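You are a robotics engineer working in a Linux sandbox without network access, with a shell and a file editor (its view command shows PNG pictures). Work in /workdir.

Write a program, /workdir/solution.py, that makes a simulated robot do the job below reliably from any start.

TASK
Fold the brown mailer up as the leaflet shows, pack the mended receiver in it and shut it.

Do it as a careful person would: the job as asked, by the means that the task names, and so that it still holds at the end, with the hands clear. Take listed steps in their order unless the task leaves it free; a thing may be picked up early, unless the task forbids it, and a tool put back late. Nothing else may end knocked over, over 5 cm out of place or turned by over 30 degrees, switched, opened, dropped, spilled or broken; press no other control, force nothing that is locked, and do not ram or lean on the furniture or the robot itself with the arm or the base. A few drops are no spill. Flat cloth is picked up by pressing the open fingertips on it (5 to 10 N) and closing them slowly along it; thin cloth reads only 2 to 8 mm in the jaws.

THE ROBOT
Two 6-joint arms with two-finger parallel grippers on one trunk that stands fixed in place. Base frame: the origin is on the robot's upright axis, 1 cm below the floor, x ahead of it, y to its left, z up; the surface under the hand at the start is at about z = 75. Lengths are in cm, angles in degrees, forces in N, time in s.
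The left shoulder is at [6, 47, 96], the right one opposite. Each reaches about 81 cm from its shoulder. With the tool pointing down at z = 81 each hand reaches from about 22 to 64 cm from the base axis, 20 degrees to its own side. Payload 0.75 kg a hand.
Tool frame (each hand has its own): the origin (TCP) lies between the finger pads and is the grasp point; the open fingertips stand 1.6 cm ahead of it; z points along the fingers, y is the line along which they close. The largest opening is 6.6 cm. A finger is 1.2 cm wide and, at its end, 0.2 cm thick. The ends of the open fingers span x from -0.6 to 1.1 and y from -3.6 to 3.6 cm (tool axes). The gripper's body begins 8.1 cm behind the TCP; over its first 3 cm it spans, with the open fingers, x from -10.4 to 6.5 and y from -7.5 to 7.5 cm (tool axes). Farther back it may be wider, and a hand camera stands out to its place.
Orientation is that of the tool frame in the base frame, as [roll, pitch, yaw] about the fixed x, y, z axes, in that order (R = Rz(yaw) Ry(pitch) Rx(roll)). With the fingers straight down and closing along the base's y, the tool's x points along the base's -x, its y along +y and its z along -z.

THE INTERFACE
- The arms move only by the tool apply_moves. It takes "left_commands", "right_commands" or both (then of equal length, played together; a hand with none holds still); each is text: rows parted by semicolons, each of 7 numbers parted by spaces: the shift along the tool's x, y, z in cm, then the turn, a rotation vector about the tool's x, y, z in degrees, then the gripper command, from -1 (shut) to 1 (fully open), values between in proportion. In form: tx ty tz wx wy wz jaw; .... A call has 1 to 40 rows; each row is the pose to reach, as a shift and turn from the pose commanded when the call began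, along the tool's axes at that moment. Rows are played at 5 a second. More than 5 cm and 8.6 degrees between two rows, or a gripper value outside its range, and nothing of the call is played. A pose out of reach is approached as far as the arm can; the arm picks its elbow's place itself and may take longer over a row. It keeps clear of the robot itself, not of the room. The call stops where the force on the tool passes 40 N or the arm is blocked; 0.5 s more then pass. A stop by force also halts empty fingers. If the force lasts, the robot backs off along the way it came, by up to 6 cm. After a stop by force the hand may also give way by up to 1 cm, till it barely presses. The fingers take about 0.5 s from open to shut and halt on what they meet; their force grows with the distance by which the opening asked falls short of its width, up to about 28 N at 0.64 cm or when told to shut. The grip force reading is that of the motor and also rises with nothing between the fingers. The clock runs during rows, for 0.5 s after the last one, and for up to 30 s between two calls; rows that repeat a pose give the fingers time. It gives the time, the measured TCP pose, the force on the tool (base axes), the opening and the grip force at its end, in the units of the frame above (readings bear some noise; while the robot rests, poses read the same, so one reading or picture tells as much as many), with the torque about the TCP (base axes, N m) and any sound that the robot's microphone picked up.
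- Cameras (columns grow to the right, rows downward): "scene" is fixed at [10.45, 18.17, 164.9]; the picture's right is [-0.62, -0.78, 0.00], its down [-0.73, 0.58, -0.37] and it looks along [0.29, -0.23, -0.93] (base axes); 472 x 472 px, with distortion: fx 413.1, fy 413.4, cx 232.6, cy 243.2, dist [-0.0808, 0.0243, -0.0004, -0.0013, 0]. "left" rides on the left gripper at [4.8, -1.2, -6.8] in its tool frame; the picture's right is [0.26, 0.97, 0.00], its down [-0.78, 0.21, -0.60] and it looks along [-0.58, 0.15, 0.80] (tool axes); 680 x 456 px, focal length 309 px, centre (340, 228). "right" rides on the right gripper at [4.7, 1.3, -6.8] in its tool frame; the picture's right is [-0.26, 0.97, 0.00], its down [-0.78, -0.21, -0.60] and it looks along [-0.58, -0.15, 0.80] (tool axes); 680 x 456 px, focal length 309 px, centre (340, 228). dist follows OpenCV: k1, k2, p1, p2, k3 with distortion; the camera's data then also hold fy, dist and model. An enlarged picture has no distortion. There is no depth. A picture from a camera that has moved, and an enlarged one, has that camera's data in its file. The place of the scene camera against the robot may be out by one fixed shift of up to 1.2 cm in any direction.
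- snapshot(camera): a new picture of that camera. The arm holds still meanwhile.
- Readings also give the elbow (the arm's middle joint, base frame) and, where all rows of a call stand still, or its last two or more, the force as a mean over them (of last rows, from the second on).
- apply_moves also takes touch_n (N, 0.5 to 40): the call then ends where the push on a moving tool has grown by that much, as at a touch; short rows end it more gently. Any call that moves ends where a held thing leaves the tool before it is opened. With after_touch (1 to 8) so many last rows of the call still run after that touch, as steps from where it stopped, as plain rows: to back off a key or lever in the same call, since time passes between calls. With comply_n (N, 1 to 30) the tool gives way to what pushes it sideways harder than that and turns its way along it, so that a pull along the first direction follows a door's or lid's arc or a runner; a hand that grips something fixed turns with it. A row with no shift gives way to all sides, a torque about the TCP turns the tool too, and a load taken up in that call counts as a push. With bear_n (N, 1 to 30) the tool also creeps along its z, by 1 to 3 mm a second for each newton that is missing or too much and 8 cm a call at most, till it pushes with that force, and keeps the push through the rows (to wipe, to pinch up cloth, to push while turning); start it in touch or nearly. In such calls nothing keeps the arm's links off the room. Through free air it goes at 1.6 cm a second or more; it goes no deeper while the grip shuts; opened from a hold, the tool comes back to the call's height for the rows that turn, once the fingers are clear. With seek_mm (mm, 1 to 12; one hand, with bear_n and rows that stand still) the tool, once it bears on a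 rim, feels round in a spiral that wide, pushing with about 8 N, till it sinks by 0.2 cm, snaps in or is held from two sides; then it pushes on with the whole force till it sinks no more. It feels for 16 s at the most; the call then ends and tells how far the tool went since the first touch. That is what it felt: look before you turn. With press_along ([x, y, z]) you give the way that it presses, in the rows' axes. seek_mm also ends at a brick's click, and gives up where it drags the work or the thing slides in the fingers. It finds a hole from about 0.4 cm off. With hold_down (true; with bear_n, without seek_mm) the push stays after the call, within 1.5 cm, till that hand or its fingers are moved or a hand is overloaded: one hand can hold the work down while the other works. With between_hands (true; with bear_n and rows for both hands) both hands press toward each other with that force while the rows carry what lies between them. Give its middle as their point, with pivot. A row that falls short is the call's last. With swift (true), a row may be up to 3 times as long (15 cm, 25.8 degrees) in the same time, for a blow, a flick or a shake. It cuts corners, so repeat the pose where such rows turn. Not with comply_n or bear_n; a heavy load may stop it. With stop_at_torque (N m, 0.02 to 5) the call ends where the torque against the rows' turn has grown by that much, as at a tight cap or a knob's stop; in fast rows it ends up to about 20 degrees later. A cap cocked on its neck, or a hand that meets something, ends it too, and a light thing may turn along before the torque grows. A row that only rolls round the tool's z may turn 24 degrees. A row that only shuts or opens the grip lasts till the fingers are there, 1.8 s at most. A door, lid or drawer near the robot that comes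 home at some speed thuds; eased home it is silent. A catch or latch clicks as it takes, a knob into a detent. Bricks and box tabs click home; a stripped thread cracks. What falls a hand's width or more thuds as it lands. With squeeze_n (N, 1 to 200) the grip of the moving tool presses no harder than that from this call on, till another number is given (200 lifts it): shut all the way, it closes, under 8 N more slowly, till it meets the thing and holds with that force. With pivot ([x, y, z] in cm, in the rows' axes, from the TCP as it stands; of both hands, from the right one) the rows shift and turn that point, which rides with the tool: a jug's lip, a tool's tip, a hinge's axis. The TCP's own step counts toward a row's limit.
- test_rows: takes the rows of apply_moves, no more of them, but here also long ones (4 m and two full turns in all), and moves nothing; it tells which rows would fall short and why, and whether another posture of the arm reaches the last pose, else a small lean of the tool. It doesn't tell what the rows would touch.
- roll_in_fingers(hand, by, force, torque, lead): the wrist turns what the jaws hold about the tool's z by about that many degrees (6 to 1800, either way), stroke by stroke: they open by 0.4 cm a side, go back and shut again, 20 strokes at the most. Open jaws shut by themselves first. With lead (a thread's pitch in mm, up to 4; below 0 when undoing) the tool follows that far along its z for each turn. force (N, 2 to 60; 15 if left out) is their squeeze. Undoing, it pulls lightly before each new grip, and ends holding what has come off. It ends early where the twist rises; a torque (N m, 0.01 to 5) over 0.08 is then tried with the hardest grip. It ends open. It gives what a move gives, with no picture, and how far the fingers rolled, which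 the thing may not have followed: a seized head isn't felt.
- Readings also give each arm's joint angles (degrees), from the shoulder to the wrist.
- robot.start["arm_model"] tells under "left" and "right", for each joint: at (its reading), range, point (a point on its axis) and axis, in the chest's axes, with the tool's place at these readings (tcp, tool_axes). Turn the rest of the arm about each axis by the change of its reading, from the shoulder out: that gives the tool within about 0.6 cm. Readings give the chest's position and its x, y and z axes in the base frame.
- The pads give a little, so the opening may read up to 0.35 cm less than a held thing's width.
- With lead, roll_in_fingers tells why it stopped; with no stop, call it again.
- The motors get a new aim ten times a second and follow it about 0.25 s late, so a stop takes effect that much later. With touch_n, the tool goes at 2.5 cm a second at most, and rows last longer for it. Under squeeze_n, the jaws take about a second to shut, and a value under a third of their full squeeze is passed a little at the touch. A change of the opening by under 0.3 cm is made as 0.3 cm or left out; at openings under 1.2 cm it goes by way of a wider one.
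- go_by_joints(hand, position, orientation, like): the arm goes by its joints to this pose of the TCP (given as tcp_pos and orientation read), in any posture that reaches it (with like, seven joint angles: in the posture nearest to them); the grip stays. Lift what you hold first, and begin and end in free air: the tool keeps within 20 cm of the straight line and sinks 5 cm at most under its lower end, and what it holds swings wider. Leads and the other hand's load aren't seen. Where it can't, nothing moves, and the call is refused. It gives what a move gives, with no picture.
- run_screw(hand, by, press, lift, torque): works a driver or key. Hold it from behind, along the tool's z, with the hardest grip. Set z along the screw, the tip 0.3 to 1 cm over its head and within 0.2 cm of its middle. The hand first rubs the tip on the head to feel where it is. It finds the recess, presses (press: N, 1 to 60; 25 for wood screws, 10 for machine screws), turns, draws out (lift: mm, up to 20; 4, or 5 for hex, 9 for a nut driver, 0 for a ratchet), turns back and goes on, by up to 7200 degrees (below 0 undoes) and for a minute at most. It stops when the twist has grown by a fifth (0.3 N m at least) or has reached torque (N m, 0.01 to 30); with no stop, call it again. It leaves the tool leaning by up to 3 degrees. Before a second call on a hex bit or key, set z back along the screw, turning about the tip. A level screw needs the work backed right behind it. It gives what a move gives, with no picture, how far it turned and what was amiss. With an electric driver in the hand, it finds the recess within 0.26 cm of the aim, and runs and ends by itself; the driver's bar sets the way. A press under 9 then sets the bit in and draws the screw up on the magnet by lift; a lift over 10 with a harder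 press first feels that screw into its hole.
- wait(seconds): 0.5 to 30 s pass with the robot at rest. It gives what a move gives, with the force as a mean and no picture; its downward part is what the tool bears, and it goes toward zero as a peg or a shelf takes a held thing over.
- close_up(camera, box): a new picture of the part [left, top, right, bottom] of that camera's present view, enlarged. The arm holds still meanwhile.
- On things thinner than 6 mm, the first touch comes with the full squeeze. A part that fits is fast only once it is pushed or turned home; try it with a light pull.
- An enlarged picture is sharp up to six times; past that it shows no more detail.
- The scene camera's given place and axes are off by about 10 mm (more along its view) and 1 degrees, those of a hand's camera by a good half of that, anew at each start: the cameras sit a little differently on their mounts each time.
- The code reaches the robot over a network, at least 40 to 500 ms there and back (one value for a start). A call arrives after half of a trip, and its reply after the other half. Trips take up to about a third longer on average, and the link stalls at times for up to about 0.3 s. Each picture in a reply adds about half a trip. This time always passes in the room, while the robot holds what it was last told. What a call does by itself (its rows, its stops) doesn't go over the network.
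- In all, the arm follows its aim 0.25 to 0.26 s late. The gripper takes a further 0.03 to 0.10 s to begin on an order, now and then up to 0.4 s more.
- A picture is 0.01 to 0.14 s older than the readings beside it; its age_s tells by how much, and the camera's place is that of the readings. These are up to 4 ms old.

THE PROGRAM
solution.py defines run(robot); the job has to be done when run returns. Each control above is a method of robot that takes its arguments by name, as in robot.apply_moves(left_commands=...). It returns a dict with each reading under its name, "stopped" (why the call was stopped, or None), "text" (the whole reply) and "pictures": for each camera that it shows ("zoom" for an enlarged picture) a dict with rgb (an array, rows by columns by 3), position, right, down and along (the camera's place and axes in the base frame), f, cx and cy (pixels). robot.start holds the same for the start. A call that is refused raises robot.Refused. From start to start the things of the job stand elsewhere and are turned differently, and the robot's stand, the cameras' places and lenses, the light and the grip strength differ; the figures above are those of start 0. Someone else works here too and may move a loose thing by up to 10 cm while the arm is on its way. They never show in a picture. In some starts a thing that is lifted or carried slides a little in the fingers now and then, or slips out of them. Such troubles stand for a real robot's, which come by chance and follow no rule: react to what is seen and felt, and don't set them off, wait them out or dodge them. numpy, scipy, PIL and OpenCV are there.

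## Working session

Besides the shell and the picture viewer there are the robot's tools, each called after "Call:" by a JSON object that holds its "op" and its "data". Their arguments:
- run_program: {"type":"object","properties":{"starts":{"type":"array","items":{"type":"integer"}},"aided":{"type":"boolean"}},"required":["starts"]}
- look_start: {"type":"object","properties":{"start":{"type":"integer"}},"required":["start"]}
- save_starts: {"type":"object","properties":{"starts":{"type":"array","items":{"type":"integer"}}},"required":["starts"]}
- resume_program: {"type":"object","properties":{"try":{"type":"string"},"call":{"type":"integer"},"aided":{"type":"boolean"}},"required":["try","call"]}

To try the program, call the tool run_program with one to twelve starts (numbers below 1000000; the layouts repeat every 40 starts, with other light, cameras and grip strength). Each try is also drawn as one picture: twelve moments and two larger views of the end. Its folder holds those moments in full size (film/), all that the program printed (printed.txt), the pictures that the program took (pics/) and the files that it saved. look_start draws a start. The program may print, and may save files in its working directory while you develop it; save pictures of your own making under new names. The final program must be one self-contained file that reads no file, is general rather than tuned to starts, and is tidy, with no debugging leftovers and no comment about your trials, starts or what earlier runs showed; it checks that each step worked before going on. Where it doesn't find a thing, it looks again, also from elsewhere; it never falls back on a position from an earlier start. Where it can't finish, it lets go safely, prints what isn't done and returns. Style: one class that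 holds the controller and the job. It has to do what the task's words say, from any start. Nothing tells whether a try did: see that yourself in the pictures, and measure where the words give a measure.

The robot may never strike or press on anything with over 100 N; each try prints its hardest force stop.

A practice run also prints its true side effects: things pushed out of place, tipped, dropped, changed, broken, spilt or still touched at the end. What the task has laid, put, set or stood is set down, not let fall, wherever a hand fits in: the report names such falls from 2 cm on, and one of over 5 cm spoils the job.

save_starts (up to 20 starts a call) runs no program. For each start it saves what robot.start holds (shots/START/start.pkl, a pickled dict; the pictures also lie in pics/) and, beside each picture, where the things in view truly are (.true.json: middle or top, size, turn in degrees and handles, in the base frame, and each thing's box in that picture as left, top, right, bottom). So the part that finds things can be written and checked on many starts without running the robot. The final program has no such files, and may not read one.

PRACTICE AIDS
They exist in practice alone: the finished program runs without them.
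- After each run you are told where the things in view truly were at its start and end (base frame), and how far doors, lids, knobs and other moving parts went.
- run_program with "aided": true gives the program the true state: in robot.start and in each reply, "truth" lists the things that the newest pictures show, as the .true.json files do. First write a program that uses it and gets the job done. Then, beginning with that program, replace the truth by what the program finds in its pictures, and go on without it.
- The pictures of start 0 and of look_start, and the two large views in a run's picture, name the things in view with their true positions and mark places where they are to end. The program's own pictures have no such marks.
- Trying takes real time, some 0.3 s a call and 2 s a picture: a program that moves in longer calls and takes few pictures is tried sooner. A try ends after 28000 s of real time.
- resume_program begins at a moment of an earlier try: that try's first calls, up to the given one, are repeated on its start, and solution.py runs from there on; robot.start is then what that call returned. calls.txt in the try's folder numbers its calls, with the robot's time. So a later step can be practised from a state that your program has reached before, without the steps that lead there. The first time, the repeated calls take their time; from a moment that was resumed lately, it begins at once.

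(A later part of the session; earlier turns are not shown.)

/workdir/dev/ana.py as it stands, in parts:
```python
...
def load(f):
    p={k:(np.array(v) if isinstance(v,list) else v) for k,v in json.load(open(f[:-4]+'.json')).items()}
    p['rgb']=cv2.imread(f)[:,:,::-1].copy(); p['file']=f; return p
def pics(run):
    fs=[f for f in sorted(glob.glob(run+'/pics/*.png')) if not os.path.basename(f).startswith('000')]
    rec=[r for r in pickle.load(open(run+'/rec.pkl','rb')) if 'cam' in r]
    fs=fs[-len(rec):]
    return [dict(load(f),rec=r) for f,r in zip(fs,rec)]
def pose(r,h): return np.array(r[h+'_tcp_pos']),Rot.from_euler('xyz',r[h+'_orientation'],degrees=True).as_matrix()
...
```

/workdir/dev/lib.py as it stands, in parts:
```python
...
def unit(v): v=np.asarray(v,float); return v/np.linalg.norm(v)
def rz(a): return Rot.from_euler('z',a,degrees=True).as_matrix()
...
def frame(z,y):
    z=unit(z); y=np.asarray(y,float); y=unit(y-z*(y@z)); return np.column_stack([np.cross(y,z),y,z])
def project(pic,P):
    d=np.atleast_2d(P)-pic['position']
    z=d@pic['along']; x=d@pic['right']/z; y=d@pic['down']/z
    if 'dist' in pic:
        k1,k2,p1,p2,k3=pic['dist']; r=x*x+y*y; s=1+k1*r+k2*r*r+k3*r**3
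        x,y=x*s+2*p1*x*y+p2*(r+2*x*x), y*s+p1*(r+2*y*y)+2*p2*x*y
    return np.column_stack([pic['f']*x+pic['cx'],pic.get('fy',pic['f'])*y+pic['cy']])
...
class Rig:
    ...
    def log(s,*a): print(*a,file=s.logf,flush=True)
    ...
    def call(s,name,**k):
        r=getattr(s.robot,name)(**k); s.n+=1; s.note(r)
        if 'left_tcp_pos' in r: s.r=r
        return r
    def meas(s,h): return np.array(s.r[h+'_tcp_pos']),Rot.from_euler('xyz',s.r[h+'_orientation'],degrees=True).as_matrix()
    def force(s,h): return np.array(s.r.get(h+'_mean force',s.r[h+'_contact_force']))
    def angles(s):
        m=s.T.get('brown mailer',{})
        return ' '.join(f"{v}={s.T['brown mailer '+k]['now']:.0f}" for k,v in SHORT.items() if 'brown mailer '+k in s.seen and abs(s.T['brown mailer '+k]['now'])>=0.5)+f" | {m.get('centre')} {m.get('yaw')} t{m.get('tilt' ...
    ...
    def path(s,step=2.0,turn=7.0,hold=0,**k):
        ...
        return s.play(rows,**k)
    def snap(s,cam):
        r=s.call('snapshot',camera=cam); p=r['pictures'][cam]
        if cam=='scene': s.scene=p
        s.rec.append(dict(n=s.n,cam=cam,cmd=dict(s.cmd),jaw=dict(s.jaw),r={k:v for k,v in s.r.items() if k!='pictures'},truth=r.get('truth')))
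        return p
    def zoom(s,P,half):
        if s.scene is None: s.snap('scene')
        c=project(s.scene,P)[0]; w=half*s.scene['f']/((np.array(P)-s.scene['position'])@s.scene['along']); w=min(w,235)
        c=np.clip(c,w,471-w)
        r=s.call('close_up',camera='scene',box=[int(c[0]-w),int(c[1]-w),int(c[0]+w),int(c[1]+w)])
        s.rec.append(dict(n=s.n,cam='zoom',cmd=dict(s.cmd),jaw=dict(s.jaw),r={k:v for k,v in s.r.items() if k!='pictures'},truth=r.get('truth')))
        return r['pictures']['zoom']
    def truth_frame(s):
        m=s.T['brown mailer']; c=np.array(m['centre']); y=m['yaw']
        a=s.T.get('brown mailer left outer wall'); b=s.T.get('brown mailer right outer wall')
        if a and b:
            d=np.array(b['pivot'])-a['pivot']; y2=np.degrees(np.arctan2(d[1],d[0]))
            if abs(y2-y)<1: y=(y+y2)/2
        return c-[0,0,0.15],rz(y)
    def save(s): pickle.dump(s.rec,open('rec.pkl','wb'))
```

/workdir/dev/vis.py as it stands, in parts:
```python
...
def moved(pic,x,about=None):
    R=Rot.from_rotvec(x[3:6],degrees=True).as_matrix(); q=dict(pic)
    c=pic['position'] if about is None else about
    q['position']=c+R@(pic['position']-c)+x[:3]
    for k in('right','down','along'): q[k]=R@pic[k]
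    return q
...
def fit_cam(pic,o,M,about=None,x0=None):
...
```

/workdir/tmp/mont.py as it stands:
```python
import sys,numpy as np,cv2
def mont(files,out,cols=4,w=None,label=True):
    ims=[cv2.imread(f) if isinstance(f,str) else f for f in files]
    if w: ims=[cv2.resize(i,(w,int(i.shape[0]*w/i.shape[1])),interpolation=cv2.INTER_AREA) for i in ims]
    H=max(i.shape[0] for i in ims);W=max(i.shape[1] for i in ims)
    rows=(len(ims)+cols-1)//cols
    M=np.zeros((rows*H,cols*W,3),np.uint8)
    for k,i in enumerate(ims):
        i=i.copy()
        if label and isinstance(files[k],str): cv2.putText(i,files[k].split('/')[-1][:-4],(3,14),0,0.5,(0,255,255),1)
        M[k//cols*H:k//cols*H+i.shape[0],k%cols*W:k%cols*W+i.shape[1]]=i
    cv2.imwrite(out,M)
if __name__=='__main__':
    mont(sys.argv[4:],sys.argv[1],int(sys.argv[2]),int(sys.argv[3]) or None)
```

```bash
cd /workdir && cat > dev/kin.py <<'E'
import numpy as np
from scipy.spatial.transform import Rotation as Rot
SIDE={'left':1,'right':-1}
def Rz(a): c,s=np.cos(a),np.sin(a); return np.array([[c,-s,0],[s,c,0],[0,0,1.]])
def Ry(a): c,s=np.cos(a),np.sin(a); return np.array([[c,0,s],[0,1.,0],[-s,0,c]])
def q6(r,h): return np.array(r[h+'_joint angles'])[[0,1,3,4,5,6]]
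def fk(h,q,full=False):
    s=-SIDE[h]; a=np.radians(q); p0=np.array([6,-47*s,96.])
    R0=Rz(s*a[0]); R1=R0@Ry(a[1]); p1=p0+R1@[5.955,0,30]; R2=R1@Ry(a[2]); p2=p1+R2[:,2]*30
    R3=R2@Rz(s*a[3]); R4=R3@Ry(a[4]); R5=R4@Rz(s*a[5]); p=p2+R5[:,2]*19.97
    if full: return p,R5,np.array([p0,p0,p1,p2,p2,p2]),np.array([R0[:,2]*s,R1[:,1],R2[:,1],R2[:,2]*s,R3[:,1],R4[:,2]*s])
    return p,R5
def ik(h,p,R,flip=False):
    s=-SIDE[h]; w=p-R[:,2]*19.97-[6,-47*s,96.]; y=np.arctan2(w[1],w[0]); r=np.hypot(w[0],w[1]); d=np.hypot(r,w[2]); L=np.hypot(30,5.955); b=np.arctan2(5.955,30)
    c=(d*d-L*L-900)/(60*L)
    if abs(c)>1: return None
    e=np.arccos(c); a1=np.arctan2(r,w[2])-np.arctan2(30*np.sin(e),L+30*np.cos(e))-b; a2=e+b
    W=(Rz(y)@Ry(a1+a2)).T@R; f=-1 if flip else 1
    a4=f*np.arccos(np.clip(W[2,2],-1,1)); a3=np.arctan2(f*W[1,2],f*W[0,2]); a5=np.arctan2(f*W[2,1],-f*W[2,0])
    return np.degrees([s*y,a1,a2,s*a3,a4,s*a5])
def jac(h,q):
    p,R,P,A=fk(h,q,True); return np.vstack([np.cross(A,p-P).T,A.T])
def grav(h,q):
    """gravity torque about each joint, N m (rough masses)"""
    p,R,P,A=fk(h,q,True)
    ms=[(0.79,P[1]+(P[2]-P[1])*.69,1),(0.32,P[2]+(P[3]-P[2])*.45,2),(0.41,P[2]+(P[3]-P[2])*.86,3),(0.12,P[3]+R[:,2]*4.7,4),(0.6,P[3]+R[:,2]*10.5-R[:,0]*1.5,5)]
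    t=np.zeros(6)
    for m,c,k in ms: t[:k+1]+=(np.cross(c-P[:k+1],[0,0,-.0981*m])*A[:k+1]).sum(1)
    return t
E
cat > tmp/a4.py <<'E'
import sys; sys.path.insert(0,'/workdir/dev')
from ana import *
from vis import *
from kin import *
np.set_printoptions(precision=2,suppress=True,linewidth=200)
ims=[]
for s in range(6):
    d=pickle.load(open(f'shots/{s}/start.pkl','rb'))
    for h in H:
        t,R=pose(d,h); p=d['pictures'][h]; t2,R2=fk(h,q6(d,h))
        print(s,h,R.T@(p['position']-t),(R.T@p['right']*100),(R.T@p['along']*100),p['f'],p['cx'],p['cy'],p['rgb'].shape,'fk',t2-t,Rot.from_matrix(R2@R.T).as_rotvec(degrees=True),abs(ik(h,t,R)-q6(d,h)).max().round(2),d['chest position'])
P=pics('runs/005_start21')
o=np.array([37.2,6.4,74.12]); M=rz(-94.8)
for h in H:
    D=[]
    for p in P[15:]:
        if p['rec']['cam']!=h: continue
        r=fit_cam(p,o,M,pose(p['rec']['r'],h)[0])
        if r[1]<100: continue
        t,R=pose(p['rec']['r'],h); m=moved(p,r[0],t); C=lambda m:np.column_stack([m['right'],m['down'],m['along']])
        q=q6(p['rec']['r'],h)
        D.append((q,t,R,R.T@(p['position']-t),R.T@C(p),m['position'],C(m),jac(h,q),grav(h,q)))
    for use in (0,1):
        def f(x):
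            out=[]
            for q,t,R,cp,cR,mp,mR,J,g in D:
                d=J@np.radians(x[:6]+use*x[12:18]*g); Rt=Rot.from_rotvec(d[3:]).as_matrix()@R
                out+=[*(t+d[:3]+Rt@(cp+x[6:9])-mp)/.05,*Rot.from_matrix(Rt@Rot.from_rotvec(x[9:12],degrees=True).as_matrix()@cR@mR.T).as_rotvec(degrees=True)/.15]
            return np.r_[out,x/np.r_[[1.]*6,[.5]*3,[.5]*3,[.5]*6]]
        x=least_squares(f,np.zeros(18)).x
        print(h,x); print((f(x)[:-18].reshape(-1,6)*np.r_[[.05]*3,[.15]*3]).std(0))
E
python3 tmp/a4.py
```

```text
0 left [ 4.78 -1.31 -6.77] [25.6  96.67  0.11] [-57.7   15.18  80.25] 308.8 340.0 228.0 (456, 680, 3) fk [0.01 0.02 0.05] [-0.1  -0.03  0.01] 0.08 [-0.0, 0.01, 96.0]
0 right [ 4.77  1.23 -6.79] [-25.63  96.65   0.08] [-57.62 -15.35  80.27] 308.8 340.0 228.0 (456, 680, 3) fk [-0.02  0.01 -0.  ] [-0.06  0.02  0.09] 0.08 [-0.0, 0.01, 96.0]
1 left [ 4.78 -1.32 -6.75] [25.53 96.69  0.09] [-57.6   15.13  80.34] 308.8 340.0 228.0 (456, 680, 3) fk [-0.02 -0.02 -0.01] [-0.05  0.1   0.  ] 0.09 [0.0, -0.0, 96.02]
1 right [ 4.73  1.25 -6.8 ] [-25.69  96.64   0.16] [-57.58 -15.44  80.29] 308.8 340.0 228.0 (456, 680, 3) fk [0.06 0.   0.02] [ 0.02  0.   -0.01] 0.18 [0.0, -0.0, 96.02]
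2 left [ 4.77 -1.37 -6.74] [25.67 96.65 -0.08] [-57.67  15.38  80.23] 308.8 340.0 228.0 (456, 680, 3) fk [-0.02 -0.03 -0.01] [-0.03  0.03 -0.1 ] 0.07 [-0.0, 0.0, 95.99]
2 right [ 4.75  1.22 -6.77] [-25.48  96.69  -0.03] [-57.71 -15.19  80.24] 308.8 340.0 228.0 (456, 680, 3) fk [-0.01  0.   -0.03] [-0.04  0.08  0.1 ] 0.1 [-0.0, 0.0, 95.99]
3 left [ 4.8  -1.34 -6.78] [25.5  96.69 -0.16] [-57.61  15.32  80.29] 308.8 340.0 228.0 (456, 680, 3) fk [-0.05  0.03  0.02] [ 0.07  0.09 -0.1 ] 0.15 [-0.01, 0.01, 96.01]
3 right [ 4.78  1.26 -6.77] [-25.62  96.66   0.02] [-57.71 -15.31  80.22] 308.8 340.0 228.0 (456, 680, 3) fk [-0.01 -0.   -0.01] [-0.07 -0.01  0.1 ] 0.07 [-0.01, 0.01, 96.01]
4 left [ 4.76 -1.33 -6.75] [25.63 96.66 -0.07] [-57.62  15.34  80.28] 308.8 340.0 228.0 (456, 680, 3) fk [ 0.01 -0.01  0.01] [-0.01  0.01 -0.1 ] 0.11 [0.01, 0.01, 96.0]
4 right [ 4.78  1.23 -6.76] [-25.56  96.68  -0.11] [-57.71 -15.17  80.26] 308.8 340.0 228.0 (456, 680, 3) fk [0.   0.03 0.04] [ 0.1  -0.03 -0.  ] 0.06 [0.01, 0.01, 96.0]
5 left [ 4.78 -1.34 -6.77] [25.78 96.62 -0.11] [-57.57  15.45  80.28] 308.8 340.0 228.0 (456, 680, 3) fk [0.03 0.02 0.07] [ 0.01 -0.02 -0.01] 0.14 [-0.0, 0.01, 96.0]
5 right [ 4.78  1.23 -6.78] [-25.44  96.71  -0.09] [-57.69 -15.1   80.28] 308.8 340.0 228.0 (456, 680, 3) fk [-0.01  0.01  0.05] [ 0.09 -0.05 -0.  ] 0.07 [-0.0, 0.01, 96.0]
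left [ 0.08  0.65 -0.65 -0.5   1.4   0.18 -0.7   0.69  0.46 -0.13 -0.   -0.12  0.    0.    0.    0.    0.    0.  ]
[0.07 0.03 0.1  0.05 0.11 0.08]
left [ 0.09  0.98 -1.1  -0.54  1.35  0.2  -0.69  0.67  0.43 -0.07 -0.   -0.11  0.   -0.05  0.14 -0.51  0.11  0.02]
[0.07 0.04 0.08 0.04 0.11 0.08]
right [ 0.82 -0.07  0.06 -1.32 -0.75  2.24 -0.44  0.31  0.75 -0.22 -0.05  0.52  0.    0.    0.    0.    0.    0.  ]
[0.04 0.06 0.09 0.09 0.13 0.05]
right [ 0.83 -0.19 -0.52 -1.37 -0.86  2.27 -0.43  0.32  0.72 -0.3  -0.02  0.52 -0.    0.02  0.19 -0.27  0.2   0.01]
[0.04 0.06 0.07 0.09 0.12 0.05]
```

```bash
cd /workdir && cat > tmp/a5.py <<'E'
import sys; sys.path.insert(0,'/workdir/dev')
from ana import *
ims=[]
for f,cs in (('032_left',[(200,140),(450,205)]),('055_right',[(215,220),(460,165)]),('035_left',[(335,180)]),('060_right',[(320,190)])):
    im=cv2.imread(f'runs/005_start21/pics/{f}.png')
    for x,y in cs:
        c=im[y-40:y+40,x-40:x+40]; c=(255*(c/255.)**.55).astype(np.uint8); ims.append(cv2.resize(c,(320,320),interpolation=cv2.INTER_CUBIC))
mont(ims,'tmp/a.png',6)
E
python3 tmp/a5.py
```

```text
(no output)
```

View /workdir/tmp/a.png

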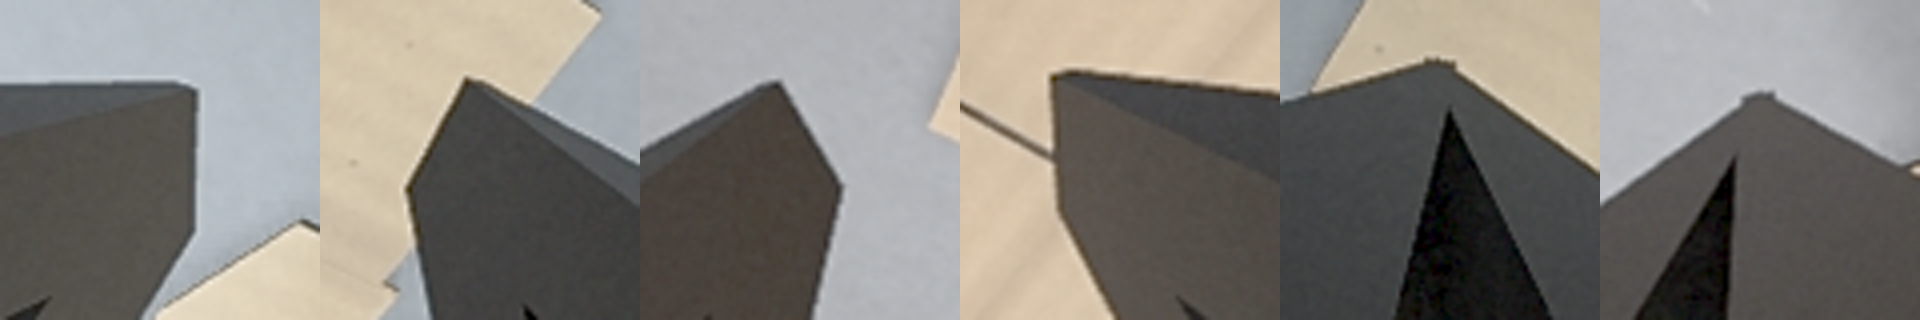

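```bash
cd /workdir && cat >> dev/vis.py <<'E'

FING=np.array([[1.6,4.7,-1.4],[1.0,3.4,1.6],[1.0,3.3,1.6],[0.0,3.3,1.6],[-1.1,3.56,-1.4]])
def nominal_cam(h):
    s=1 if h=='left' else -1
    al=unit([-.5764,.153*s,.8027]); ri=np.array([.256*s,.9667,0]); ri=unit(ri-al*(ri@al))
    return dict(position=np.array([4.77,-1.28*s,-6.78]),right=ri,down=np.cross(al,ri),along=al,f=308.8,cx=340.,cy=228.)
def finger_samples(F):
    P=[];T=[]
    for sg in (1,-1):
        G=F*[1,sg,1]
        for a,b,n in ((0,1,14),(2,3,10),(3,4,14)):
            for t in np.linspace(.1,.9,n): P.append(G[a]+(G[b]-G[a])*t); T.append((G[b]-G[a])*sg)
    return np.array(P),np.array(T)
def finger_edges(cam,val,F,shift=None,reach=6):
    P,T=finger_samples(F); a=project(cam,P); t=project(cam,P+T*.01)-a; t/=np.linalg.norm(t,axis=1)[:,None]; n=np.column_stack([-t[:,1],t[:,0]])
    at=lambda q:map_coordinates(val,[q[...,1]-.5,q[...,0]-.5],order=1,mode='nearest')
    if shift:
        S=np.stack(np.meshgrid(np.arange(-shift,shift+1,2),np.arange(-shift,shift+1,2)),-1).reshape(-1,1,2); k=len(a)//2
        for sl in (slice(0,k),slice(k,None)):
            sc=np.clip(at(a[sl]+S+3*n[sl])-at(a[sl]+S-3*n[sl]),-.6,.6).sum(1); a[sl]+=S[sc.argmax(),0]
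    s=np.arange(-reach,reach+.1,.5); w=np.exp(at(a[:,None]+s[None,:,None]*n[:,None])); g=w[:,3:]-w[:,:-3]; k=g.argmax(1); i=np.arange(len(k))
    good=(k>0)&(k<g.shape[1]-1)&(g[i,k]>10); k=np.clip(k,1,g.shape[1]-2)
    d=s[k]+.75+np.clip(.25*(g[i,k-1]-g[i,k+1])/np.minimum(g[i,k-1]-2*g[i,k]+g[i,k+1],-1e-3),-.5,.5)
    return a+d[:,None]*n,n,good
def fit_mount(h,rgbs,F=None):
    F=FING if F is None else F
    val=np.log(np.max([cv2.GaussianBlur(r.astype(np.float32).mean(2),(0,0),.7) for r in rgbs],0)+8)
    cam=nominal_cam(h); x=np.zeros(6); P,_=finger_samples(F)
    for sh,reach in ((70,6),(10,5),(0,4),(0,3)):
        e,n,g=finger_edges(moved(cam,x),val,F,sh,reach)
        f=lambda x:np.r_[((project(moved(cam,x),P[g])-e[g])*n[g]).sum(1),x*1.0]
        x=least_squares(f,x,loss='soft_l1').x
    return x,(e,n,g),np.median(abs(f(x)[:-6]))
E
cat > tmp/a6.py <<'E'
import sys; sys.path.insert(0,'/workdir/dev')
from ana import *
from vis import *
from scipy.sparse import lil_matrix
np.set_printoptions(precision=3,suppress=True,linewidth=200)
I=[(h,pickle.load(open(f'shots/{s}/start.pkl','rb'))['pictures'][h]['rgb']) for s in range(40) for h in H]
F=FING.copy()
def mk(v): return np.array([[v[0],v[1],-1.4],[v[2],v[3],v[7]],[v[2],3.3,v[7]],[v[4],3.3,v[7]],[v[5],v[6],-1.4]])
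v=np.array([1.6,4.7,1,3.4,0,-1.1,3.56,1.6])
for it in range(2):
    Rs=[(h,*fit_mount(h,[r],F)) for h,r in I]
    print(np.sort([r[3] for r in Rs])[[0,20,40,60,70,75,79]])
    Rs=[r for r in Rs if r[3]<1.2 and r[2][2].sum()>50]
    def f(z):
        P,_=finger_samples(mk(z[:8])); out=[]
        for k,(h,x,(e,n,g),_) in enumerate(Rs):
            x=z[8+6*k:14+6*k]; out+=[((project(moved(nominal_cam(h),x),P)-e)*n).sum(1)*g,x*.6]
        return np.concatenate(out)
    S=lil_matrix((82*len(Rs),8+6*len(Rs))); S[:,:8]=1
    for k in range(len(Rs)): S[82*k:82*k+82,8+6*k:14+6*k]=1
    z=least_squares(f,np.r_[v,np.concatenate([r[1] for r in Rs])],jac_sparsity=S,loss='soft_l1',f_scale=.6,max_nfev=80,x_scale='jac').x
    v=z[:8];F=mk(v);X=z[8:].reshape(-1,6);print(len(Rs),F,np.median(abs(f(z))))
    for h in H: m=np.array([r[0]==h for r in Rs]); print(h,X[m].mean(0),X[m].std(0))
P=pics('runs/005_start21')
for h in H:
    r=fit_mount(h,[p['rgb'] for p in P if p['rec']['cam']==h and p['rec']['jaw'][h]>.9],F); print(h,r[0],r[2])
E
python3 tmp/a6.py
```

```text
[0.165 0.197 0.213 0.234 0.252 0.267 0.289]
80 [[ 1.436  4.774 -1.4  ]
 [ 0.78   3.502  1.709]
 [ 0.78   3.3    1.709]
 [-0.205  3.3    1.709]
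 [-1.256  3.573 -1.4  ]] 0.07748530119882137
left [ 0.036  0.014 -0.014  0.08  -0.043 -0.038] [0.482 0.367 0.591 0.291 0.41  0.36 ]
right [-0.025 -0.043  0.052 -0.093 -0.11   0.061] [0.438 0.32  0.62  0.238 0.371 0.361]
[0.057 0.078 0.09  0.105 0.119 0.128 0.194]
80 [[ 1.427  4.804 -1.4  ]
 [ 0.776  3.514  1.711]
 [ 0.776  3.3    1.711]
 [-0.204  3.3    1.711]
 [-1.27   3.582 -1.4  ]] 0.0908876932577079
left [ 0.038  0.011 -0.012  0.061 -0.044 -0.031] [0.485 0.368 0.591 0.291 0.408 0.362]
right [-0.025 -0.042  0.054 -0.078 -0.093  0.04 ] [0.44  0.321 0.619 0.234 0.377 0.374]
left [-0.649  0.477  0.614 -0.047 -0.129 -0.682] 0.08084202422944305
right [-0.389  0.181  0.867 -0.307 -0.209 -0.298] 0.07890229853920336
```

```bash
cd /workdir && cat > tmp/a7.py <<'E'
import sys; sys.path.insert(0,'/workdir/dev')
from ana import *
from kin import *
np.set_printoptions(precision=2,suppress=True,linewidth=200,floatmode='fixed')
rec=[r for r in pickle.load(open('runs/005_start21/rec.pkl','rb')) if 'cam' not in r]
for h,lim in (('left',34),('right',55)):
    last=None
    for r in rec:
        if r['n']>lim: break
        qc=ik(h,*r['cmd'][h]); q=q6(r['r'],h)
        if last is None or abs(qc-last).max()>.01:
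            tau=jac(h,q).T@np.r_[np.array(r['r'].get(h+'_mean force',r['r'][h+'_contact_force']))/100,r['r'][h+'_torque']]
            print(h[0],r['n'],'d',(qc-last).round().astype(int) if last is not None else '','err',qc-q,'tau',tau,'g',grav(h,q)[1:5])
        last=qc
E
python3 tmp/a7.py
```

```text
l 1 d  err [-0.10 -0.49 -0.09 -0.20  0.28 -0.20] tau [-0.01  0.09 -2.39 -0.05 -1.65  0.01] g [4.17 3.64 0.03 0.08]
l 21 d [ 35  22 -20   0  -2  35] err [ 0.01  0.60 -0.22 -0.10 -0.18  0.31] tau [-0.08  0.70  2.67 -0.01  1.44 -0.00] g [6.19 3.61 0.07 0.05]
l 23 d [  0   4  10   0 -14   0] err [-0.29  0.66  0.48 -0.10 -0.44 -0.09] tau [-0.18 -1.05 -0.99 -0.01 -0.05  0.01] g [6.35 3.43 0.07 0.06]
l 25 d [ -5  -5  16   0 -11 -45] err [-0.36 -0.69 -0.01  0.00  0.20 -0.36] tau [-0.01 -0.21 -2.45  0.06 -1.65  0.05] g [5.69 3.10 0.02 0.08]
l 27 d [-13  -2   8   0  -6 -53] err [-0.24 -0.84  0.30 -0.40 -0.07  0.16] tau [-0.02  0.23 -2.38 -0.13 -1.41 -0.04] g [ 5.27  2.88 -0.05  0.06]
l 31 d [-13 -12  14  40 -12 -42] err [-0.35 -0.46  0.13 -0.52 -0.11  0.20] tau [-0.39  0.03 -2.20  0.26 -1.00 -0.06] g [ 4.15  3.01 -0.27  0.04]
l 33 d [  2   7  14  63 -19 -47] err [ 0.06  0.60  0.25 -0.94 -0.44  0.70] tau [-0.05 -0.84 -0.90  0.09  0.34 -0.03] g [ 3.99  2.28 -0.14 -0.33]
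r 1 d  err [ 0.11 -1.03  0.30 -0.60  0.03  0.01] tau [ 0.39 -0.28 -2.51  0.21 -1.41 -0.01] g [4.81 3.64 0.03 0.07]
r 11 d [ 14  24   1 117 -19 -91] err [-0.02  0.36 -0.48  0.11  0.24 -0.52] tau [ 1.38 -1.28  0.78 -0.67  1.02 -0.02] g [ 6.91  3.55 -0.44 -0.42]
r 14 d [  0   0   0   0   0 -90] err [-0.02  0.16 -0.18  0.11 -0.06 -0.72] tau [ 0.86 -0.59  0.56 -0.31  0.65  0.06] g [ 6.83  3.45 -0.49 -0.39]
r 20 d [ -14  -24   -1 -117   19  181] err [ 0.41  0.37 -0.50 -1.00  0.33  0.71] tau [0.54 0.66 2.44 0.38 1.19 0.04] g [4.68 3.65 0.02 0.08]
r 42 d [ 35  27 -30   0   3  35] err [ 0.16  0.10  0.11 -0.30 -0.11  0.26] tau [-0.01  0.98  3.02  0.07  1.98 -0.00] g [7.21 3.63 0.07 0.05]
r 44 d [  0   2  12   0 -14   0] err [ 0.16  0.48  0.58 -0.30 -0.26  0.16] tau [-0.07 -1.04 -0.94  0.03 -0.13  0.02] g [7.28 3.53 0.07 0.05]
r 46 d [ -4  -6  19   0 -12 -44] err [-0.09 -1.18  0.60 -0.20 -0.13 -0.09] tau [-0.02  0.12 -2.73  0.06 -1.80  0.04] g [6.59 3.24 0.02 0.08]
r 48 d [-11  -4  11   0  -7 -51] err [ 0.00 -1.18  0.78 -0.50 -0.40  0.30] tau [ 0.15  0.04 -2.71  0.01 -1.68 -0.04] g [ 6.01  3.01 -0.05  0.06]
r 52 d [-10 -14  17  37 -19 -37] err [-0.23 -0.99  0.44 -0.79 -0.40  0.42] tau [-0.41  0.36 -2.08  0.20 -1.12 -0.04] g [ 4.79  3.11 -0.24  0.11]
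r 54 d [  3   6  14  73 -22 -55] err [ 0.04  0.29  0.64 -0.06 -0.23 -0.42] tau [-0.09 -0.67 -0.85  0.05  0.21 -0.03] g [ 4.61  2.46 -0.11 -0.31]
```

```bash
cd /workdir && python3 - <<'E'
import re
s=open('dev/vis.py').read()
s=s.replace("FING=np.array([[1.6,4.7,-1.4],[1.0,3.4,1.6],[1.0,3.3,1.6],[0.0,3.3,1.6],[-1.1,3.56,-1.4]])","FING=np.array([[1.427,4.804,-1.51],[.776,3.514,1.6],[.776,3.3,1.6],[-.204,3.3,1.6],[-1.27,3.582,-1.51]])")
open('dev/vis.py','w').write(s)
E
cat > dev/world.py <<'E'
from lib import *
from kin import *
from vis import *
np.set_printoptions(precision=2,suppress=True,linewidth=200)
CAM=lambda m:np.column_stack([m['right'],m['down'],m['along']])
def calibrate(h,shots,o,M,log=print):
    mx=fit_mount(h,[p['rgb'] for p,_ in shots])[0]; mc=moved(nominal_cam(h),mx); D=[]
    for p,r in shots:
        t=np.array(r[h+'_tcp_pos']); R=Rot.from_euler('xyz',r[h+'_orientation'],degrees=True).as_matrix(); q=q6(r,h)
        p=dict(p,position=t+R@mc['position'],**{k:R@mc[k] for k in('right','down','along')})
        f=fit_cam(p,o,M,t)
        if f is None or f[1]<100 or f[2]>.4: continue
        m=moved(p,f[0],t); D.append((q,t,R,m['position'],CAM(m),jac(h,q),grav(h,q)))
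    def f(x):
        out=[]
        for q,t,R,mp,mR,J,g in D:
            t2,R2=apply(x,t,R,J,g)
            out+=[*(t2+R2@mc['position']-mp)/.06,*Rot.from_matrix(R2@CAM(mc)@mR.T).as_rotvec(degrees=True)/.15]
        return np.r_[out,x/np.r_[[1.]*6,[.15]*3,[.5]*3,[.3]*6]]
    x=least_squares(f,np.zeros(18)).x
    log(h,len(D),x,(f(x)[:-18].reshape(-1,6)*np.r_[[.06]*3,[.15]*3]).std(0))
    return x,mc
def apply(x,t,R,J,g):
    d=J@np.radians(x[:6]+x[12:18]*g); Rt=Rot.from_rotvec(d[3:]).as_matrix()@R
    return t+d[:3]+Rt@x[6:9],Rt@Rot.from_rotvec(x[9:12],degrees=True).as_matrix()
def lean(h,out,fwd,spin=0):
    """tool axes in the mailer frame: body leans to own side by out, toward the lid by fwd; spin 0: jaws along v, camera on own side"""
    s=-SIDE[h]; z=-unit([s*np.tan(np.radians(out)),np.tan(np.radians(fwd)),1])
    return frame(z,rz(s*spin)@[0,-s,0])
class World(Rig):
    def setup(s,cal): s.cal=cal; s.o,s.M=s.truth_frame()
    def true(s,h,t,R):
        q=ik(h,t,R); return apply(s.cal[h][0],t,R,jac(h,q),grav(h,q))
    def read(s,h,t,R):
        a,A=t,R
        for _ in range(2): b,B=s.true(h,a,A); a=a+t-b; A=R@B.T@A
        return a,A
    def off(s,jaw,f): return np.array([.28,f*(jaw+1)*1.65,1.6])
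    def P(s,h,p,R,jaw=-1,f=0):
        R=s.M@R; return (*s.read(h,s.o+s.M@np.array(p,float)-R@s.off(jaw,f),R),jaw)
    def tip(s,h,f=0):
        t,R=s.true(h,*s.meas(h)); return s.M.T@(t+R@s.off(s.r[h+'_finger_gap']/3.3-1,f)-s.o)
    def look(s,tag,p=(0,0,2),half=16,f=(0,0)):
        s.zoom(s.o+s.M@np.array(p,float),half)
        s.log(s.n,tag,'L',s.tip('left',f[0]),(s.M.T@s.force('left')).round(),'R',s.tip('right',f[1]),(s.M.T@s.force('right')).round(),s.angles())
        s.keep()
    def keep(s):
        pickle.dump({k:getattr(s,k) for k in('cmd','jaw','cal','o','M','n','T')},open(f'state{s.n}.pkl','wb'))
    def load(s,f):
        for k,v in pickle.load(open(f,'rb')).items(): setattr(s,k,v)
E
cat > tmp/a8.py <<'E'
import sys; sys.path.insert(0,'/workdir/dev')
from ana import *
from world import *
P=pics('runs/005_start21')
o=np.array([37.2,6.4,74.12]); M=rz(-94.8)
cal={h:calibrate(h,[(p,p['rec']['r']) for p in P if p['rec']['cam']==h and p['rec']['jaw'][h]>.9],o,M) for h in H}
pickle.dump(cal,open('dev/cal21.pkl','wb'))
E
python3 tmp/a8.py
cat > solution.py <<'E'
import sys; sys.path.insert(0,'/workdir/dev')
from world import *
def run(robot):
    g=World(robot); g.setup(pickle.load(open('/workdir/dev/cal21.pkl','rb'))); g.o=np.array([37.2,6.4,74.12]); g.M=rz(-94.8)
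    L=lambda p,R,*a:g.P('left',p,R,*a); Rr=lambda p,R,*a:g.P('right',p,R,*a)
    A=lean('left',35,10); B=lean('right',20,-20)
    g.path(left=L((-5,3,6),A),right=Rr((6,-12,6),B,1,1))
    g.path(left=L((-5,3,1),A),right=Rr((6,-12,1),B,1,1),step=1); g.look('above',f=(0,1))
    for z in (.5,.2,-.1,-.4,-.7):
        g.path(left=L((-5,3,z),A),right=Rr((6,-12,z+.2),B,1,1),hold=2); g.look(f'z{z}',(5,-9,0),8,f=(0,1))
    for v,z in ((-11,-.3),(-10.3,-.2),(-9.8,0),(-9.5,.8),(-9,2)):
        g.path(right=Rr((6,v,z),B,1,1),step=.3,hold=2); g.look(f'v{v} {z}',(5,-9,0),8,f=(0,1))
    for v,z in ((-7.5,3),(-5.3,3.5),(-9,3.5)):
        g.path(right=Rr((6,v,z),B,1,1),step=.5,hold=2); g.look(f'v{v} {z}',(3,-5,0),12,f=(0,1))
    g.save()
E
```

```text
left 9 [ 0.09  0.97 -1.01 -0.55  1.38 -0.31 -0.04  0.12 -0.05 -0.09  0.09  0.05 -0.   -0.04  0.11 -0.15  0.14  0.01] [0.07 0.04 0.1  0.06 0.14 0.11]
right 9 [ 0.8  -0.19 -0.43 -1.3  -0.84  2.41 -0.01  0.04  0.    0.01  0.13  0.6  -0.    0.01  0.17 -0.14  0.11 -0.  ] [0.04 0.06 0.07 0.09 0.11 0.04]
```

Call:
{"op": "run_program", "data": {"starts": [21], "aided": true}}

```text
start 21: the program ran to its end; ended at 27 s after 29 calls; force stops 0; side effects: post box is still touched; picture: runs/006_start21/film.png
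truly, at the start (base frame, cm): brown mailer middle [37.2, 6.4, 74.3], turned -95.0 degrees; mended receiver middle [53.9, -18.9, 75.3], turned -1.0 degrees; brown mailer inside top [37.6, 6.4, 74.4], turned -95.0 degrees; brown mailer left front ear middle [30.4, 17.2, 74.3], turned to -0.0 degrees (shut 90.0, open 0.0); brown mailer left outer wall middle [38.1, 17.4, 74.3], turned to -0.0 degrees (shut 90.0, open 0.0); brown mailer front wall middle [29.4, 7.1, 74.3], turned to 0.0 degrees (shut 90.0, open 0.0); brown mailer left wall top middle [38.4, 20.3, 74.3], turned to -0.0 degrees (shut 90.0, open 0.0); brown mailer left inner wall middle [38.6, 23.2, 74.3], turned to -0.0 degrees (shut 90.0, open 0.0); brown mailer left back ear middle [45.7, 15.9, 74.3], turned to 0.0 degrees (shut 90.0, open 0.0); brown mailer back wall middle [45.0, 5.7, 74.3], turned to -0.0 degrees (shut 90.0, open 0.0); brown mailer right front ear middle [28.7, -3.1, 74.3], turned to -0.0 degrees (shut 90.0, open 0.0); brown mailer right outer wall middle [36.3, -4.6, 74.3], turned to -0.0 degrees (shut 90.0, open 0.0); brown mailer right inner wall middle [35.8, -10.4, 74.3], turned to -0.0 degrees (shut 90.0, open 0.0); brown mailer right wall top middle [36.0, -7.5, 74.3], turned to -0.0 degrees (shut 90.0, open 0.0); brown mailer left lid wing middle [53.4, 14.2, 74.3], turned to 0.0 degrees (shut 90.0, open 0.0); brown mailer right back ear middle [44.0, -4.4, 74.3], turned to 0.0 degrees (shut 90.0, open 0.0)
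truly, at the end (base frame, cm): brown mailer middle [37.4, 6.1, 74.3], turned -95.0 degrees; mended receiver middle [53.9, -18.9, 75.3], turned -1.0 degrees; brown mailer inside top [37.8, 6.1, 74.4], turned -95.0 degrees; brown mailer left outer wall middle [38.3, 17.1, 74.3], turned to 0.0 degrees (shut 90.0, open 0.0); brown mailer left back ear middle [45.9, 15.7, 74.3], turned to 0.0 degrees (shut 90.0, open 0.0); brown mailer right front ear middle [29.0, -3.4, 74.3], turned to 0.0 degrees (shut 90.0, open 0.0); brown mailer back wall middle [45.2, 5.5, 74.3], turned to 0.0 degrees (shut 90.0, open 0.0); brown mailer left wall top middle [38.6, 20.1, 74.3], turned to -0.0 degrees (shut 90.0, open 0.0); brown mailer front wall middle [29.7, 6.8, 74.3], turned to 0.0 degrees (shut 90.0, open 0.0); brown mailer right outer wall middle [36.5, -4.8, 74.3], turned to 0.0 degrees (shut 90.0, open 0.0); brown mailer right wall top middle [36.3, -7.8, 74.3], turned to -0.0 degrees (shut 90.0, open 0.0); brown mailer left inner wall middle [38.8, 23.0, 74.3], turned to -0.0 degrees (shut 90.0, open 0.0); brown mailer left front ear middle [30.6, 16.9, 74.3], turned to 0.0 degrees (shut 90.0, open 0.0); brown mailer left lid wing middle [53.6, 14.0, 74.3], turned to 0.0 degrees (shut 90.0, open 0.0); brown mailer right inner wall middle [36.1, -10.7, 74.3], turned to -0.0 degrees (shut 90.0, open 0.0); brown mailer lid middle [52.8, 4.9, 74.3], turned to -0.0 degrees (shut 90.0, open 0.0)
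truly, parts that move: brown mailer left front ear turns from 90 (shut) to 0 (open) degrees: -0 at the start, -0 to -0 on the way, 0 at the end; brown mailer left outer wall turns from 90 (shut) to 0 (open) degrees: -0 at the start, -0 to -0 on the way, 0 at the end; brown mailer front wall turns from 90 (shut) to 0 (open) degrees: 0 at the start, 0 to 0 on the way, 0 at the end; brown mailer left wall top turns from 90 (shut) to 0 (open) degrees: -0 at the start, -0 to -0 on the way, -0 at the end; brown mailer left inner wall turns from 90 (shut) to 0 (open) degrees: -0 at the start, -0 to -0 on the way, -0 at the end; brown mailer left back ear turns from 90 (shut) to 0 (open) degrees: 0 at the start, 0 to 0 on the way, 0 at the end; brown mailer back wall turns from 90 (shut) to 0 (open) degrees: -0 at the start, -0 to -0 on the way, 0 at the end; brown mailer right front ear turns from 90 (shut) to 0 (open) degrees: -0 at the start, -0 to -0 on the way, 0 at the end
```

```bash
cd /workdir && cat > show <<'E'
#!/bin/bash
# show [cols] [width] [run] : log + montage of the latest run
R=${3:-$(ls -d runs/* | sort -V | tail -1)}; echo $R; cut -c1-330 $R/log.txt; tail -5 $R/printed.txt
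python3 tmp/mont.py tmp/a.png ${1:-5} ${2:-320} $(ls $R/pics/*.png | grep -v '/000_')
E
chmod +x show; ./show 7 260
```

```text
runs/006_start21
3 above L [-4.86  2.66  1.18] [-3. -5.  3.] R [  5.54 -11.84   1.75] [-1. -0.  3.]  | [37.2, 6.4, 74.3] -95.0 t0
5 z0.5 L [-4.86  2.66  0.75] [-3. -5.  3.] R [  5.51 -11.81   1.48] [-2.  0.  3.]  | [37.2, 6.4, 74.3] -95.0 t0
7 z0.2 L [-4.87  2.65  0.53] [-3. -5.  5.] R [  5.57 -11.7    1.18] [-1.  1.  3.]  | [37.2, 6.4, 74.3] -95.0 t0
  !! 8 None ["right hand out of reach, approached as far as the arm can: row 1 (row 1: the arm would meet the robot's body; short by 0.3 cm and 0.0 degrees)"]
9 z-0.1 L [-4.79  2.75  0.5 ] [-5. -7.  8.] R [  5.57 -11.7    1.18] [-1.  0.  3.]  | [37.3, 6.3, 74.3] -95.0 t0
  !! 10 None ["right hand out of reach, approached as far as the arm can: row 1 (row 1: the arm would meet the robot's body; short by 0.4 cm and 0.0 degrees)"]
11 z-0.4 L [-4.71  2.83  0.48] [ -5. -10.  12.] R [  5.57 -11.7    1.18] [-2.  0.  4.]  | [37.3, 6.3, 74.3] -95.0 t0
  !! 12 None ["right hand out of reach, approached as far as the arm can: row 1 (row 1: the arm would meet the robot's body; short by 0.3 cm and 0.0 degrees)"]
13 z-0.7 L [-4.64  2.91  0.47] [-6. -9. 15.] R [  5.57 -11.7    1.18] [-2.  0.  3.]  | [37.4, 6.2, 74.3] -95.0 t0
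15 v-11 -0.3 L [-4.64  2.92  0.47] [-7. -9. 15.] R [  6.04 -11.     0.89] [ 6. -2.  3.]  | [37.4, 6.2, 74.3] -95.0 t0
17 v-10.3 -0.2 L [-4.63  2.93  0.47] [-6. -8. 15.] R [  6.11 -10.42   0.89] [ 7. -2.  3.]  | [37.4, 6.2, 74.3] -95.0 t0
19 v-9.8 0 L [-4.63  2.93  0.47] [-6. -8. 15.] R [ 6.06 -9.93  1.04] [ 7. -2.  1.]  | [37.4, 6.2, 74.3] -95.0 t0
21 v-9.5 0.8 L [-4.63  2.93  0.47] [-6. -8. 15.] R [ 6.39 -9.77  1.03] [ 3. -1. -3.]  | [37.4, 6.2, 74.3] -95.0 t0
23 v-9 2 L [-4.62  2.94  0.47] [-6. -8. 15.] R [ 6.53 -9.18  1.73] [ 0. -0. -6.]  | [37.4, 6.1, 74.3] -95.0 t0
25 v-7.5 3 L [-4.62  2.94  0.47] [-6. -8. 15.] R [ 6.5  -7.75  2.59] [ 0. -0. -6.]  | [37.4, 6.1, 74.3] -95.0 t0
27 v-5.3 3.5 L [-4.62  2.94  0.47] [-6. -8. 14.] R [ 6.27 -5.6   3.63] [ 3. -1. -3.]  | [37.4, 6.1, 74.3] -95.0 t0
29 v-9 3.5 L [-4.61  2.95  0.47] [-5. -8. 14.] R [ 6.24 -8.97  3.58] [-9.  3. -4.]  | [37.4, 6.1, 74.3] -95.0 t0
```

View /workdir/tmp/a.png

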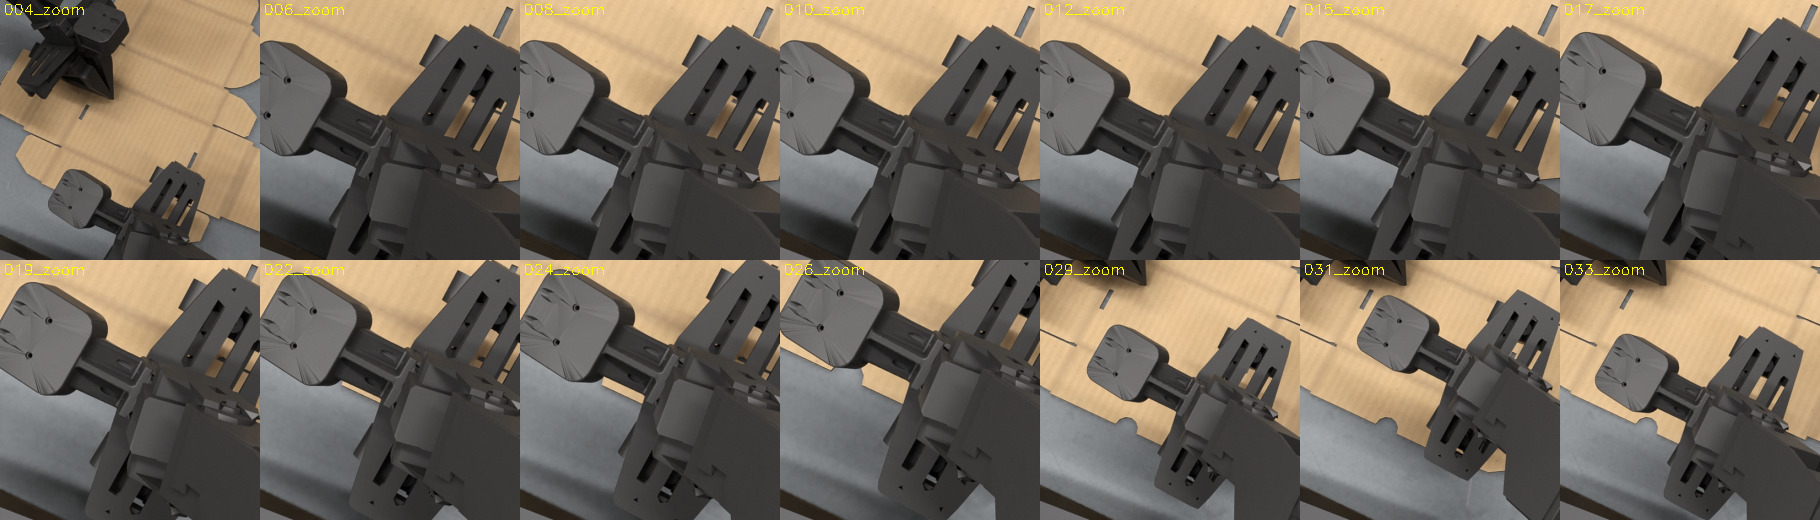

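```bash
cd /workdir && python3 - <<'E'
s=open('dev/lib.py').read()
s=s.replace("    def snap(s,cam):","""    def sync(s,h,p,R):
        r=s.call('go_by_joints',hand=h,position=[float(v) for v in p],orientation=[float(v) for v in Rot.from_matrix(R).as_euler('xyz',degrees=True)]); s.cmd[h]=(np.array(p,float),R); return r
    def snap(s,cam):""")
open('dev/lib.py','w').write(s)
E
cat > solution.py <<'E'
import sys; sys.path.insert(0,'/workdir/dev')
from world import *
def run(robot):
    g=World(robot); rng=np.random.default_rng(0)
    for h in H: r=g.sync(h,[38,30*SIDE[h],95],rz(-90)@lean(h,20,0))
    g.log(r['text'])
    def test(h,p,R):
        p0,R0=g.cmd[h]
        rows=[(p+[0,0,16],R),(p,R)]
        return g.call('test_rows',**{h+'_commands':';'.join(' '.join(f'{v:.3f}' for v in [*(R0.T@(p-p0)),*Rot.from_matrix(R0.T@R).as_rotvec(degrees=True),1]) for p,R in rows)})['text']
    for out,fwd,spin,z in ((20,0,0,76),(20,-20,0,76),(20,-40,0,76),(20,-20,0,80),(20,0,90,76),(20,-20,90,76),(20,-35,90,76),(45,-20,0,76),(20,15,0,76)):
        lo,hi=15,40
        for _ in range(6):
            m=(lo+hi)/2; t=test('right',np.array([m,-5,z]),rz(-90)@lean('right',out,fwd,-spin))
            if 'every' in t: hi=m
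            else: lo=m; why=t
        g.log(out,fwd,spin,z,hi,why[35:110])
    for h in H:
        for k in range(5):
            p=np.array([rng.uniform(32,48),rng.uniform(0,16)*SIDE[h],rng.uniform(82,88)]); R=rz(-90)@lean(h,rng.uniform(25,40),rng.uniform(-5,15),rng.uniform(-60,30))
            g.path(**{h:(p,R,-1)})
            for i in range(14):
                d=rng.normal(size=3)*rng.choice([.2,.6,1.5])
                g.path(**{h:(p+d,R,-1)},step=rng.choice([.4,2]))
        g.path(**{h:(np.array([38,30*SIDE[h],95]),rz(-90)@lean(h,20,0))})
    g.save()
E
```

```text
(no output)
```

Call:
{"op": "run_program", "data": {"starts": [21]}}

```text
start 21: the program ran to its end; ended at 198 s after 208 calls; force stops 0; side effects: none; picture: runs/007_start21/film.png
truly, at the start (base frame, cm): brown mailer middle [37.2, 6.4, 74.3], turned -95.0 degrees; mended receiver middle [53.9, -18.9, 75.3], turned -1.0 degrees; brown mailer inside top [37.6, 6.4, 74.4], turned -95.0 degrees; brown mailer left front ear middle [30.4, 17.2, 74.3], turned to -0.0 degrees (shut 90.0, open 0.0); brown mailer left outer wall middle [38.1, 17.4, 74.3], turned to -0.0 degrees (shut 90.0, open 0.0); brown mailer front wall middle [29.4, 7.1, 74.3], turned to 0.0 degrees (shut 90.0, open 0.0); brown mailer left wall top middle [38.4, 20.3, 74.3], turned to -0.0 degrees (shut 90.0, open 0.0); brown mailer left inner wall middle [38.6, 23.2, 74.3], turned to -0.0 degrees (shut 90.0, open 0.0); brown mailer left back ear middle [45.7, 15.9, 74.3], turned to 0.0 degrees (shut 90.0, open 0.0); brown mailer back wall middle [45.0, 5.7, 74.3], turned to -0.0 degrees (shut 90.0, open 0.0); brown mailer right front ear middle [28.7, -3.1, 74.3], turned to -0.0 degrees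 (shut 90.0, open 0.0); brown mailer right outer wall middle [36.3, -4.6, 74.3], turned to -0.0 degrees (shut 90.0, open 0.0); brown mailer right inner wall middle [35.8, -10.4, 74.3], turned to -0.0 degrees (shut 90.0, open 0.0); brown mailer right wall top middle [36.0, -7.5, 74.3], turned to -0.0 degrees (shut 90.0, open 0.0); brown mailer left lid wing middle [53.4, 14.2, 74.3], turned to 0.0 degrees (shut 90.0, open 0.0); brown mailer right back ear middle [44.0, -4.4, 74.3], turned to 0.0 degrees (shut 90.0, open 0.0)
truly, at the end (base frame, cm): brown mailer middle [37.2, 6.4, 74.3], turned -95.0 degrees; mended receiver middle [53.9, -18.9, 75.3], turned -1.0 degrees; brown mailer inside top [37.6, 6.4, 74.4], turned -95.0 degrees; racing wheel middle [38.1, -38.2, 77.7], turned -4.0 degrees; racing wheel middle [29.7, -37.6, 77.7], turned -4.0 degrees; brown mailer left inner wall middle [38.6, 23.2, 74.3], turned to -0.0 degrees (shut 90.0, open 0.0); brown mailer left wall top middle [38.4, 20.3, 74.3], turned to -0.0 degrees (shut 90.0, open 0.0); wheel board middle [33.5, -41.3, 74.7], turned -94.0 degrees; racing wheel middle [29.2, -44.4, 77.7], turned 176.0 degrees; brown mailer left outer wall middle [38.1, 17.4, 74.3], turned to -0.0 degrees (shut 90.0, open 0.0); car battery middle [50.7, -38.4, 75.2], turned -94.0 degrees; brown mailer left front ear middle [30.4, 17.2, 74.3], turned to -0.0 degrees (shut 90.0, open 0.0); brown mailer left back ear middle [45.7, 15.9, 74.3], turned to 0.0 degrees (shut 90.0, open 0.0); brown mailer right inner wall middle [35.8, -10.4, 74.3], turned to -0.0 degrees (shut 90.0, open 0.0); brown mailer right wall top middle [36.0, -7.5, 74.3], turned to -0.0 degrees (shut 90.0, open 0.0); brown mailer left lid wing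 middle [53.4, 14.2, 74.3], turned to 0.0 degrees (shut 90.0, open 0.0)
truly, parts that move: brown mailer left front ear turns from 90 (shut) to 0 (open) degrees: -0 at the start, -0 to -0 on the way, -0 at the end; brown mailer left outer wall turns from 90 (shut) to 0 (open) degrees: -0 at the start, -0 to -0 on the way, -0 at the end; brown mailer front wall turns from 90 (shut) to 0 (open) degrees: 0 at the start, 0 to 0 on the way, 0 at the end; brown mailer left wall top turns from 90 (shut) to 0 (open) degrees: -0 at the start, -0 to -0 on the way, -0 at the end; brown mailer left inner wall turns from 90 (shut) to 0 (open) degrees: -0 at the start, -0 to -0 on the way, -0 at the end; brown mailer left back ear turns from 90 (shut) to 0 (open) degrees: 0 at the start, 0 to 0 on the way, 0 at the end; brown mailer back wall turns from 90 (shut) to 0 (open) degrees: -0 at the start, -0 to -0 on the way, -0 at the end; brown mailer right front ear turns from 90 (shut) to 0 (open) degrees: -0 at the start, -0 to -0 on the way, -0 at the end
```

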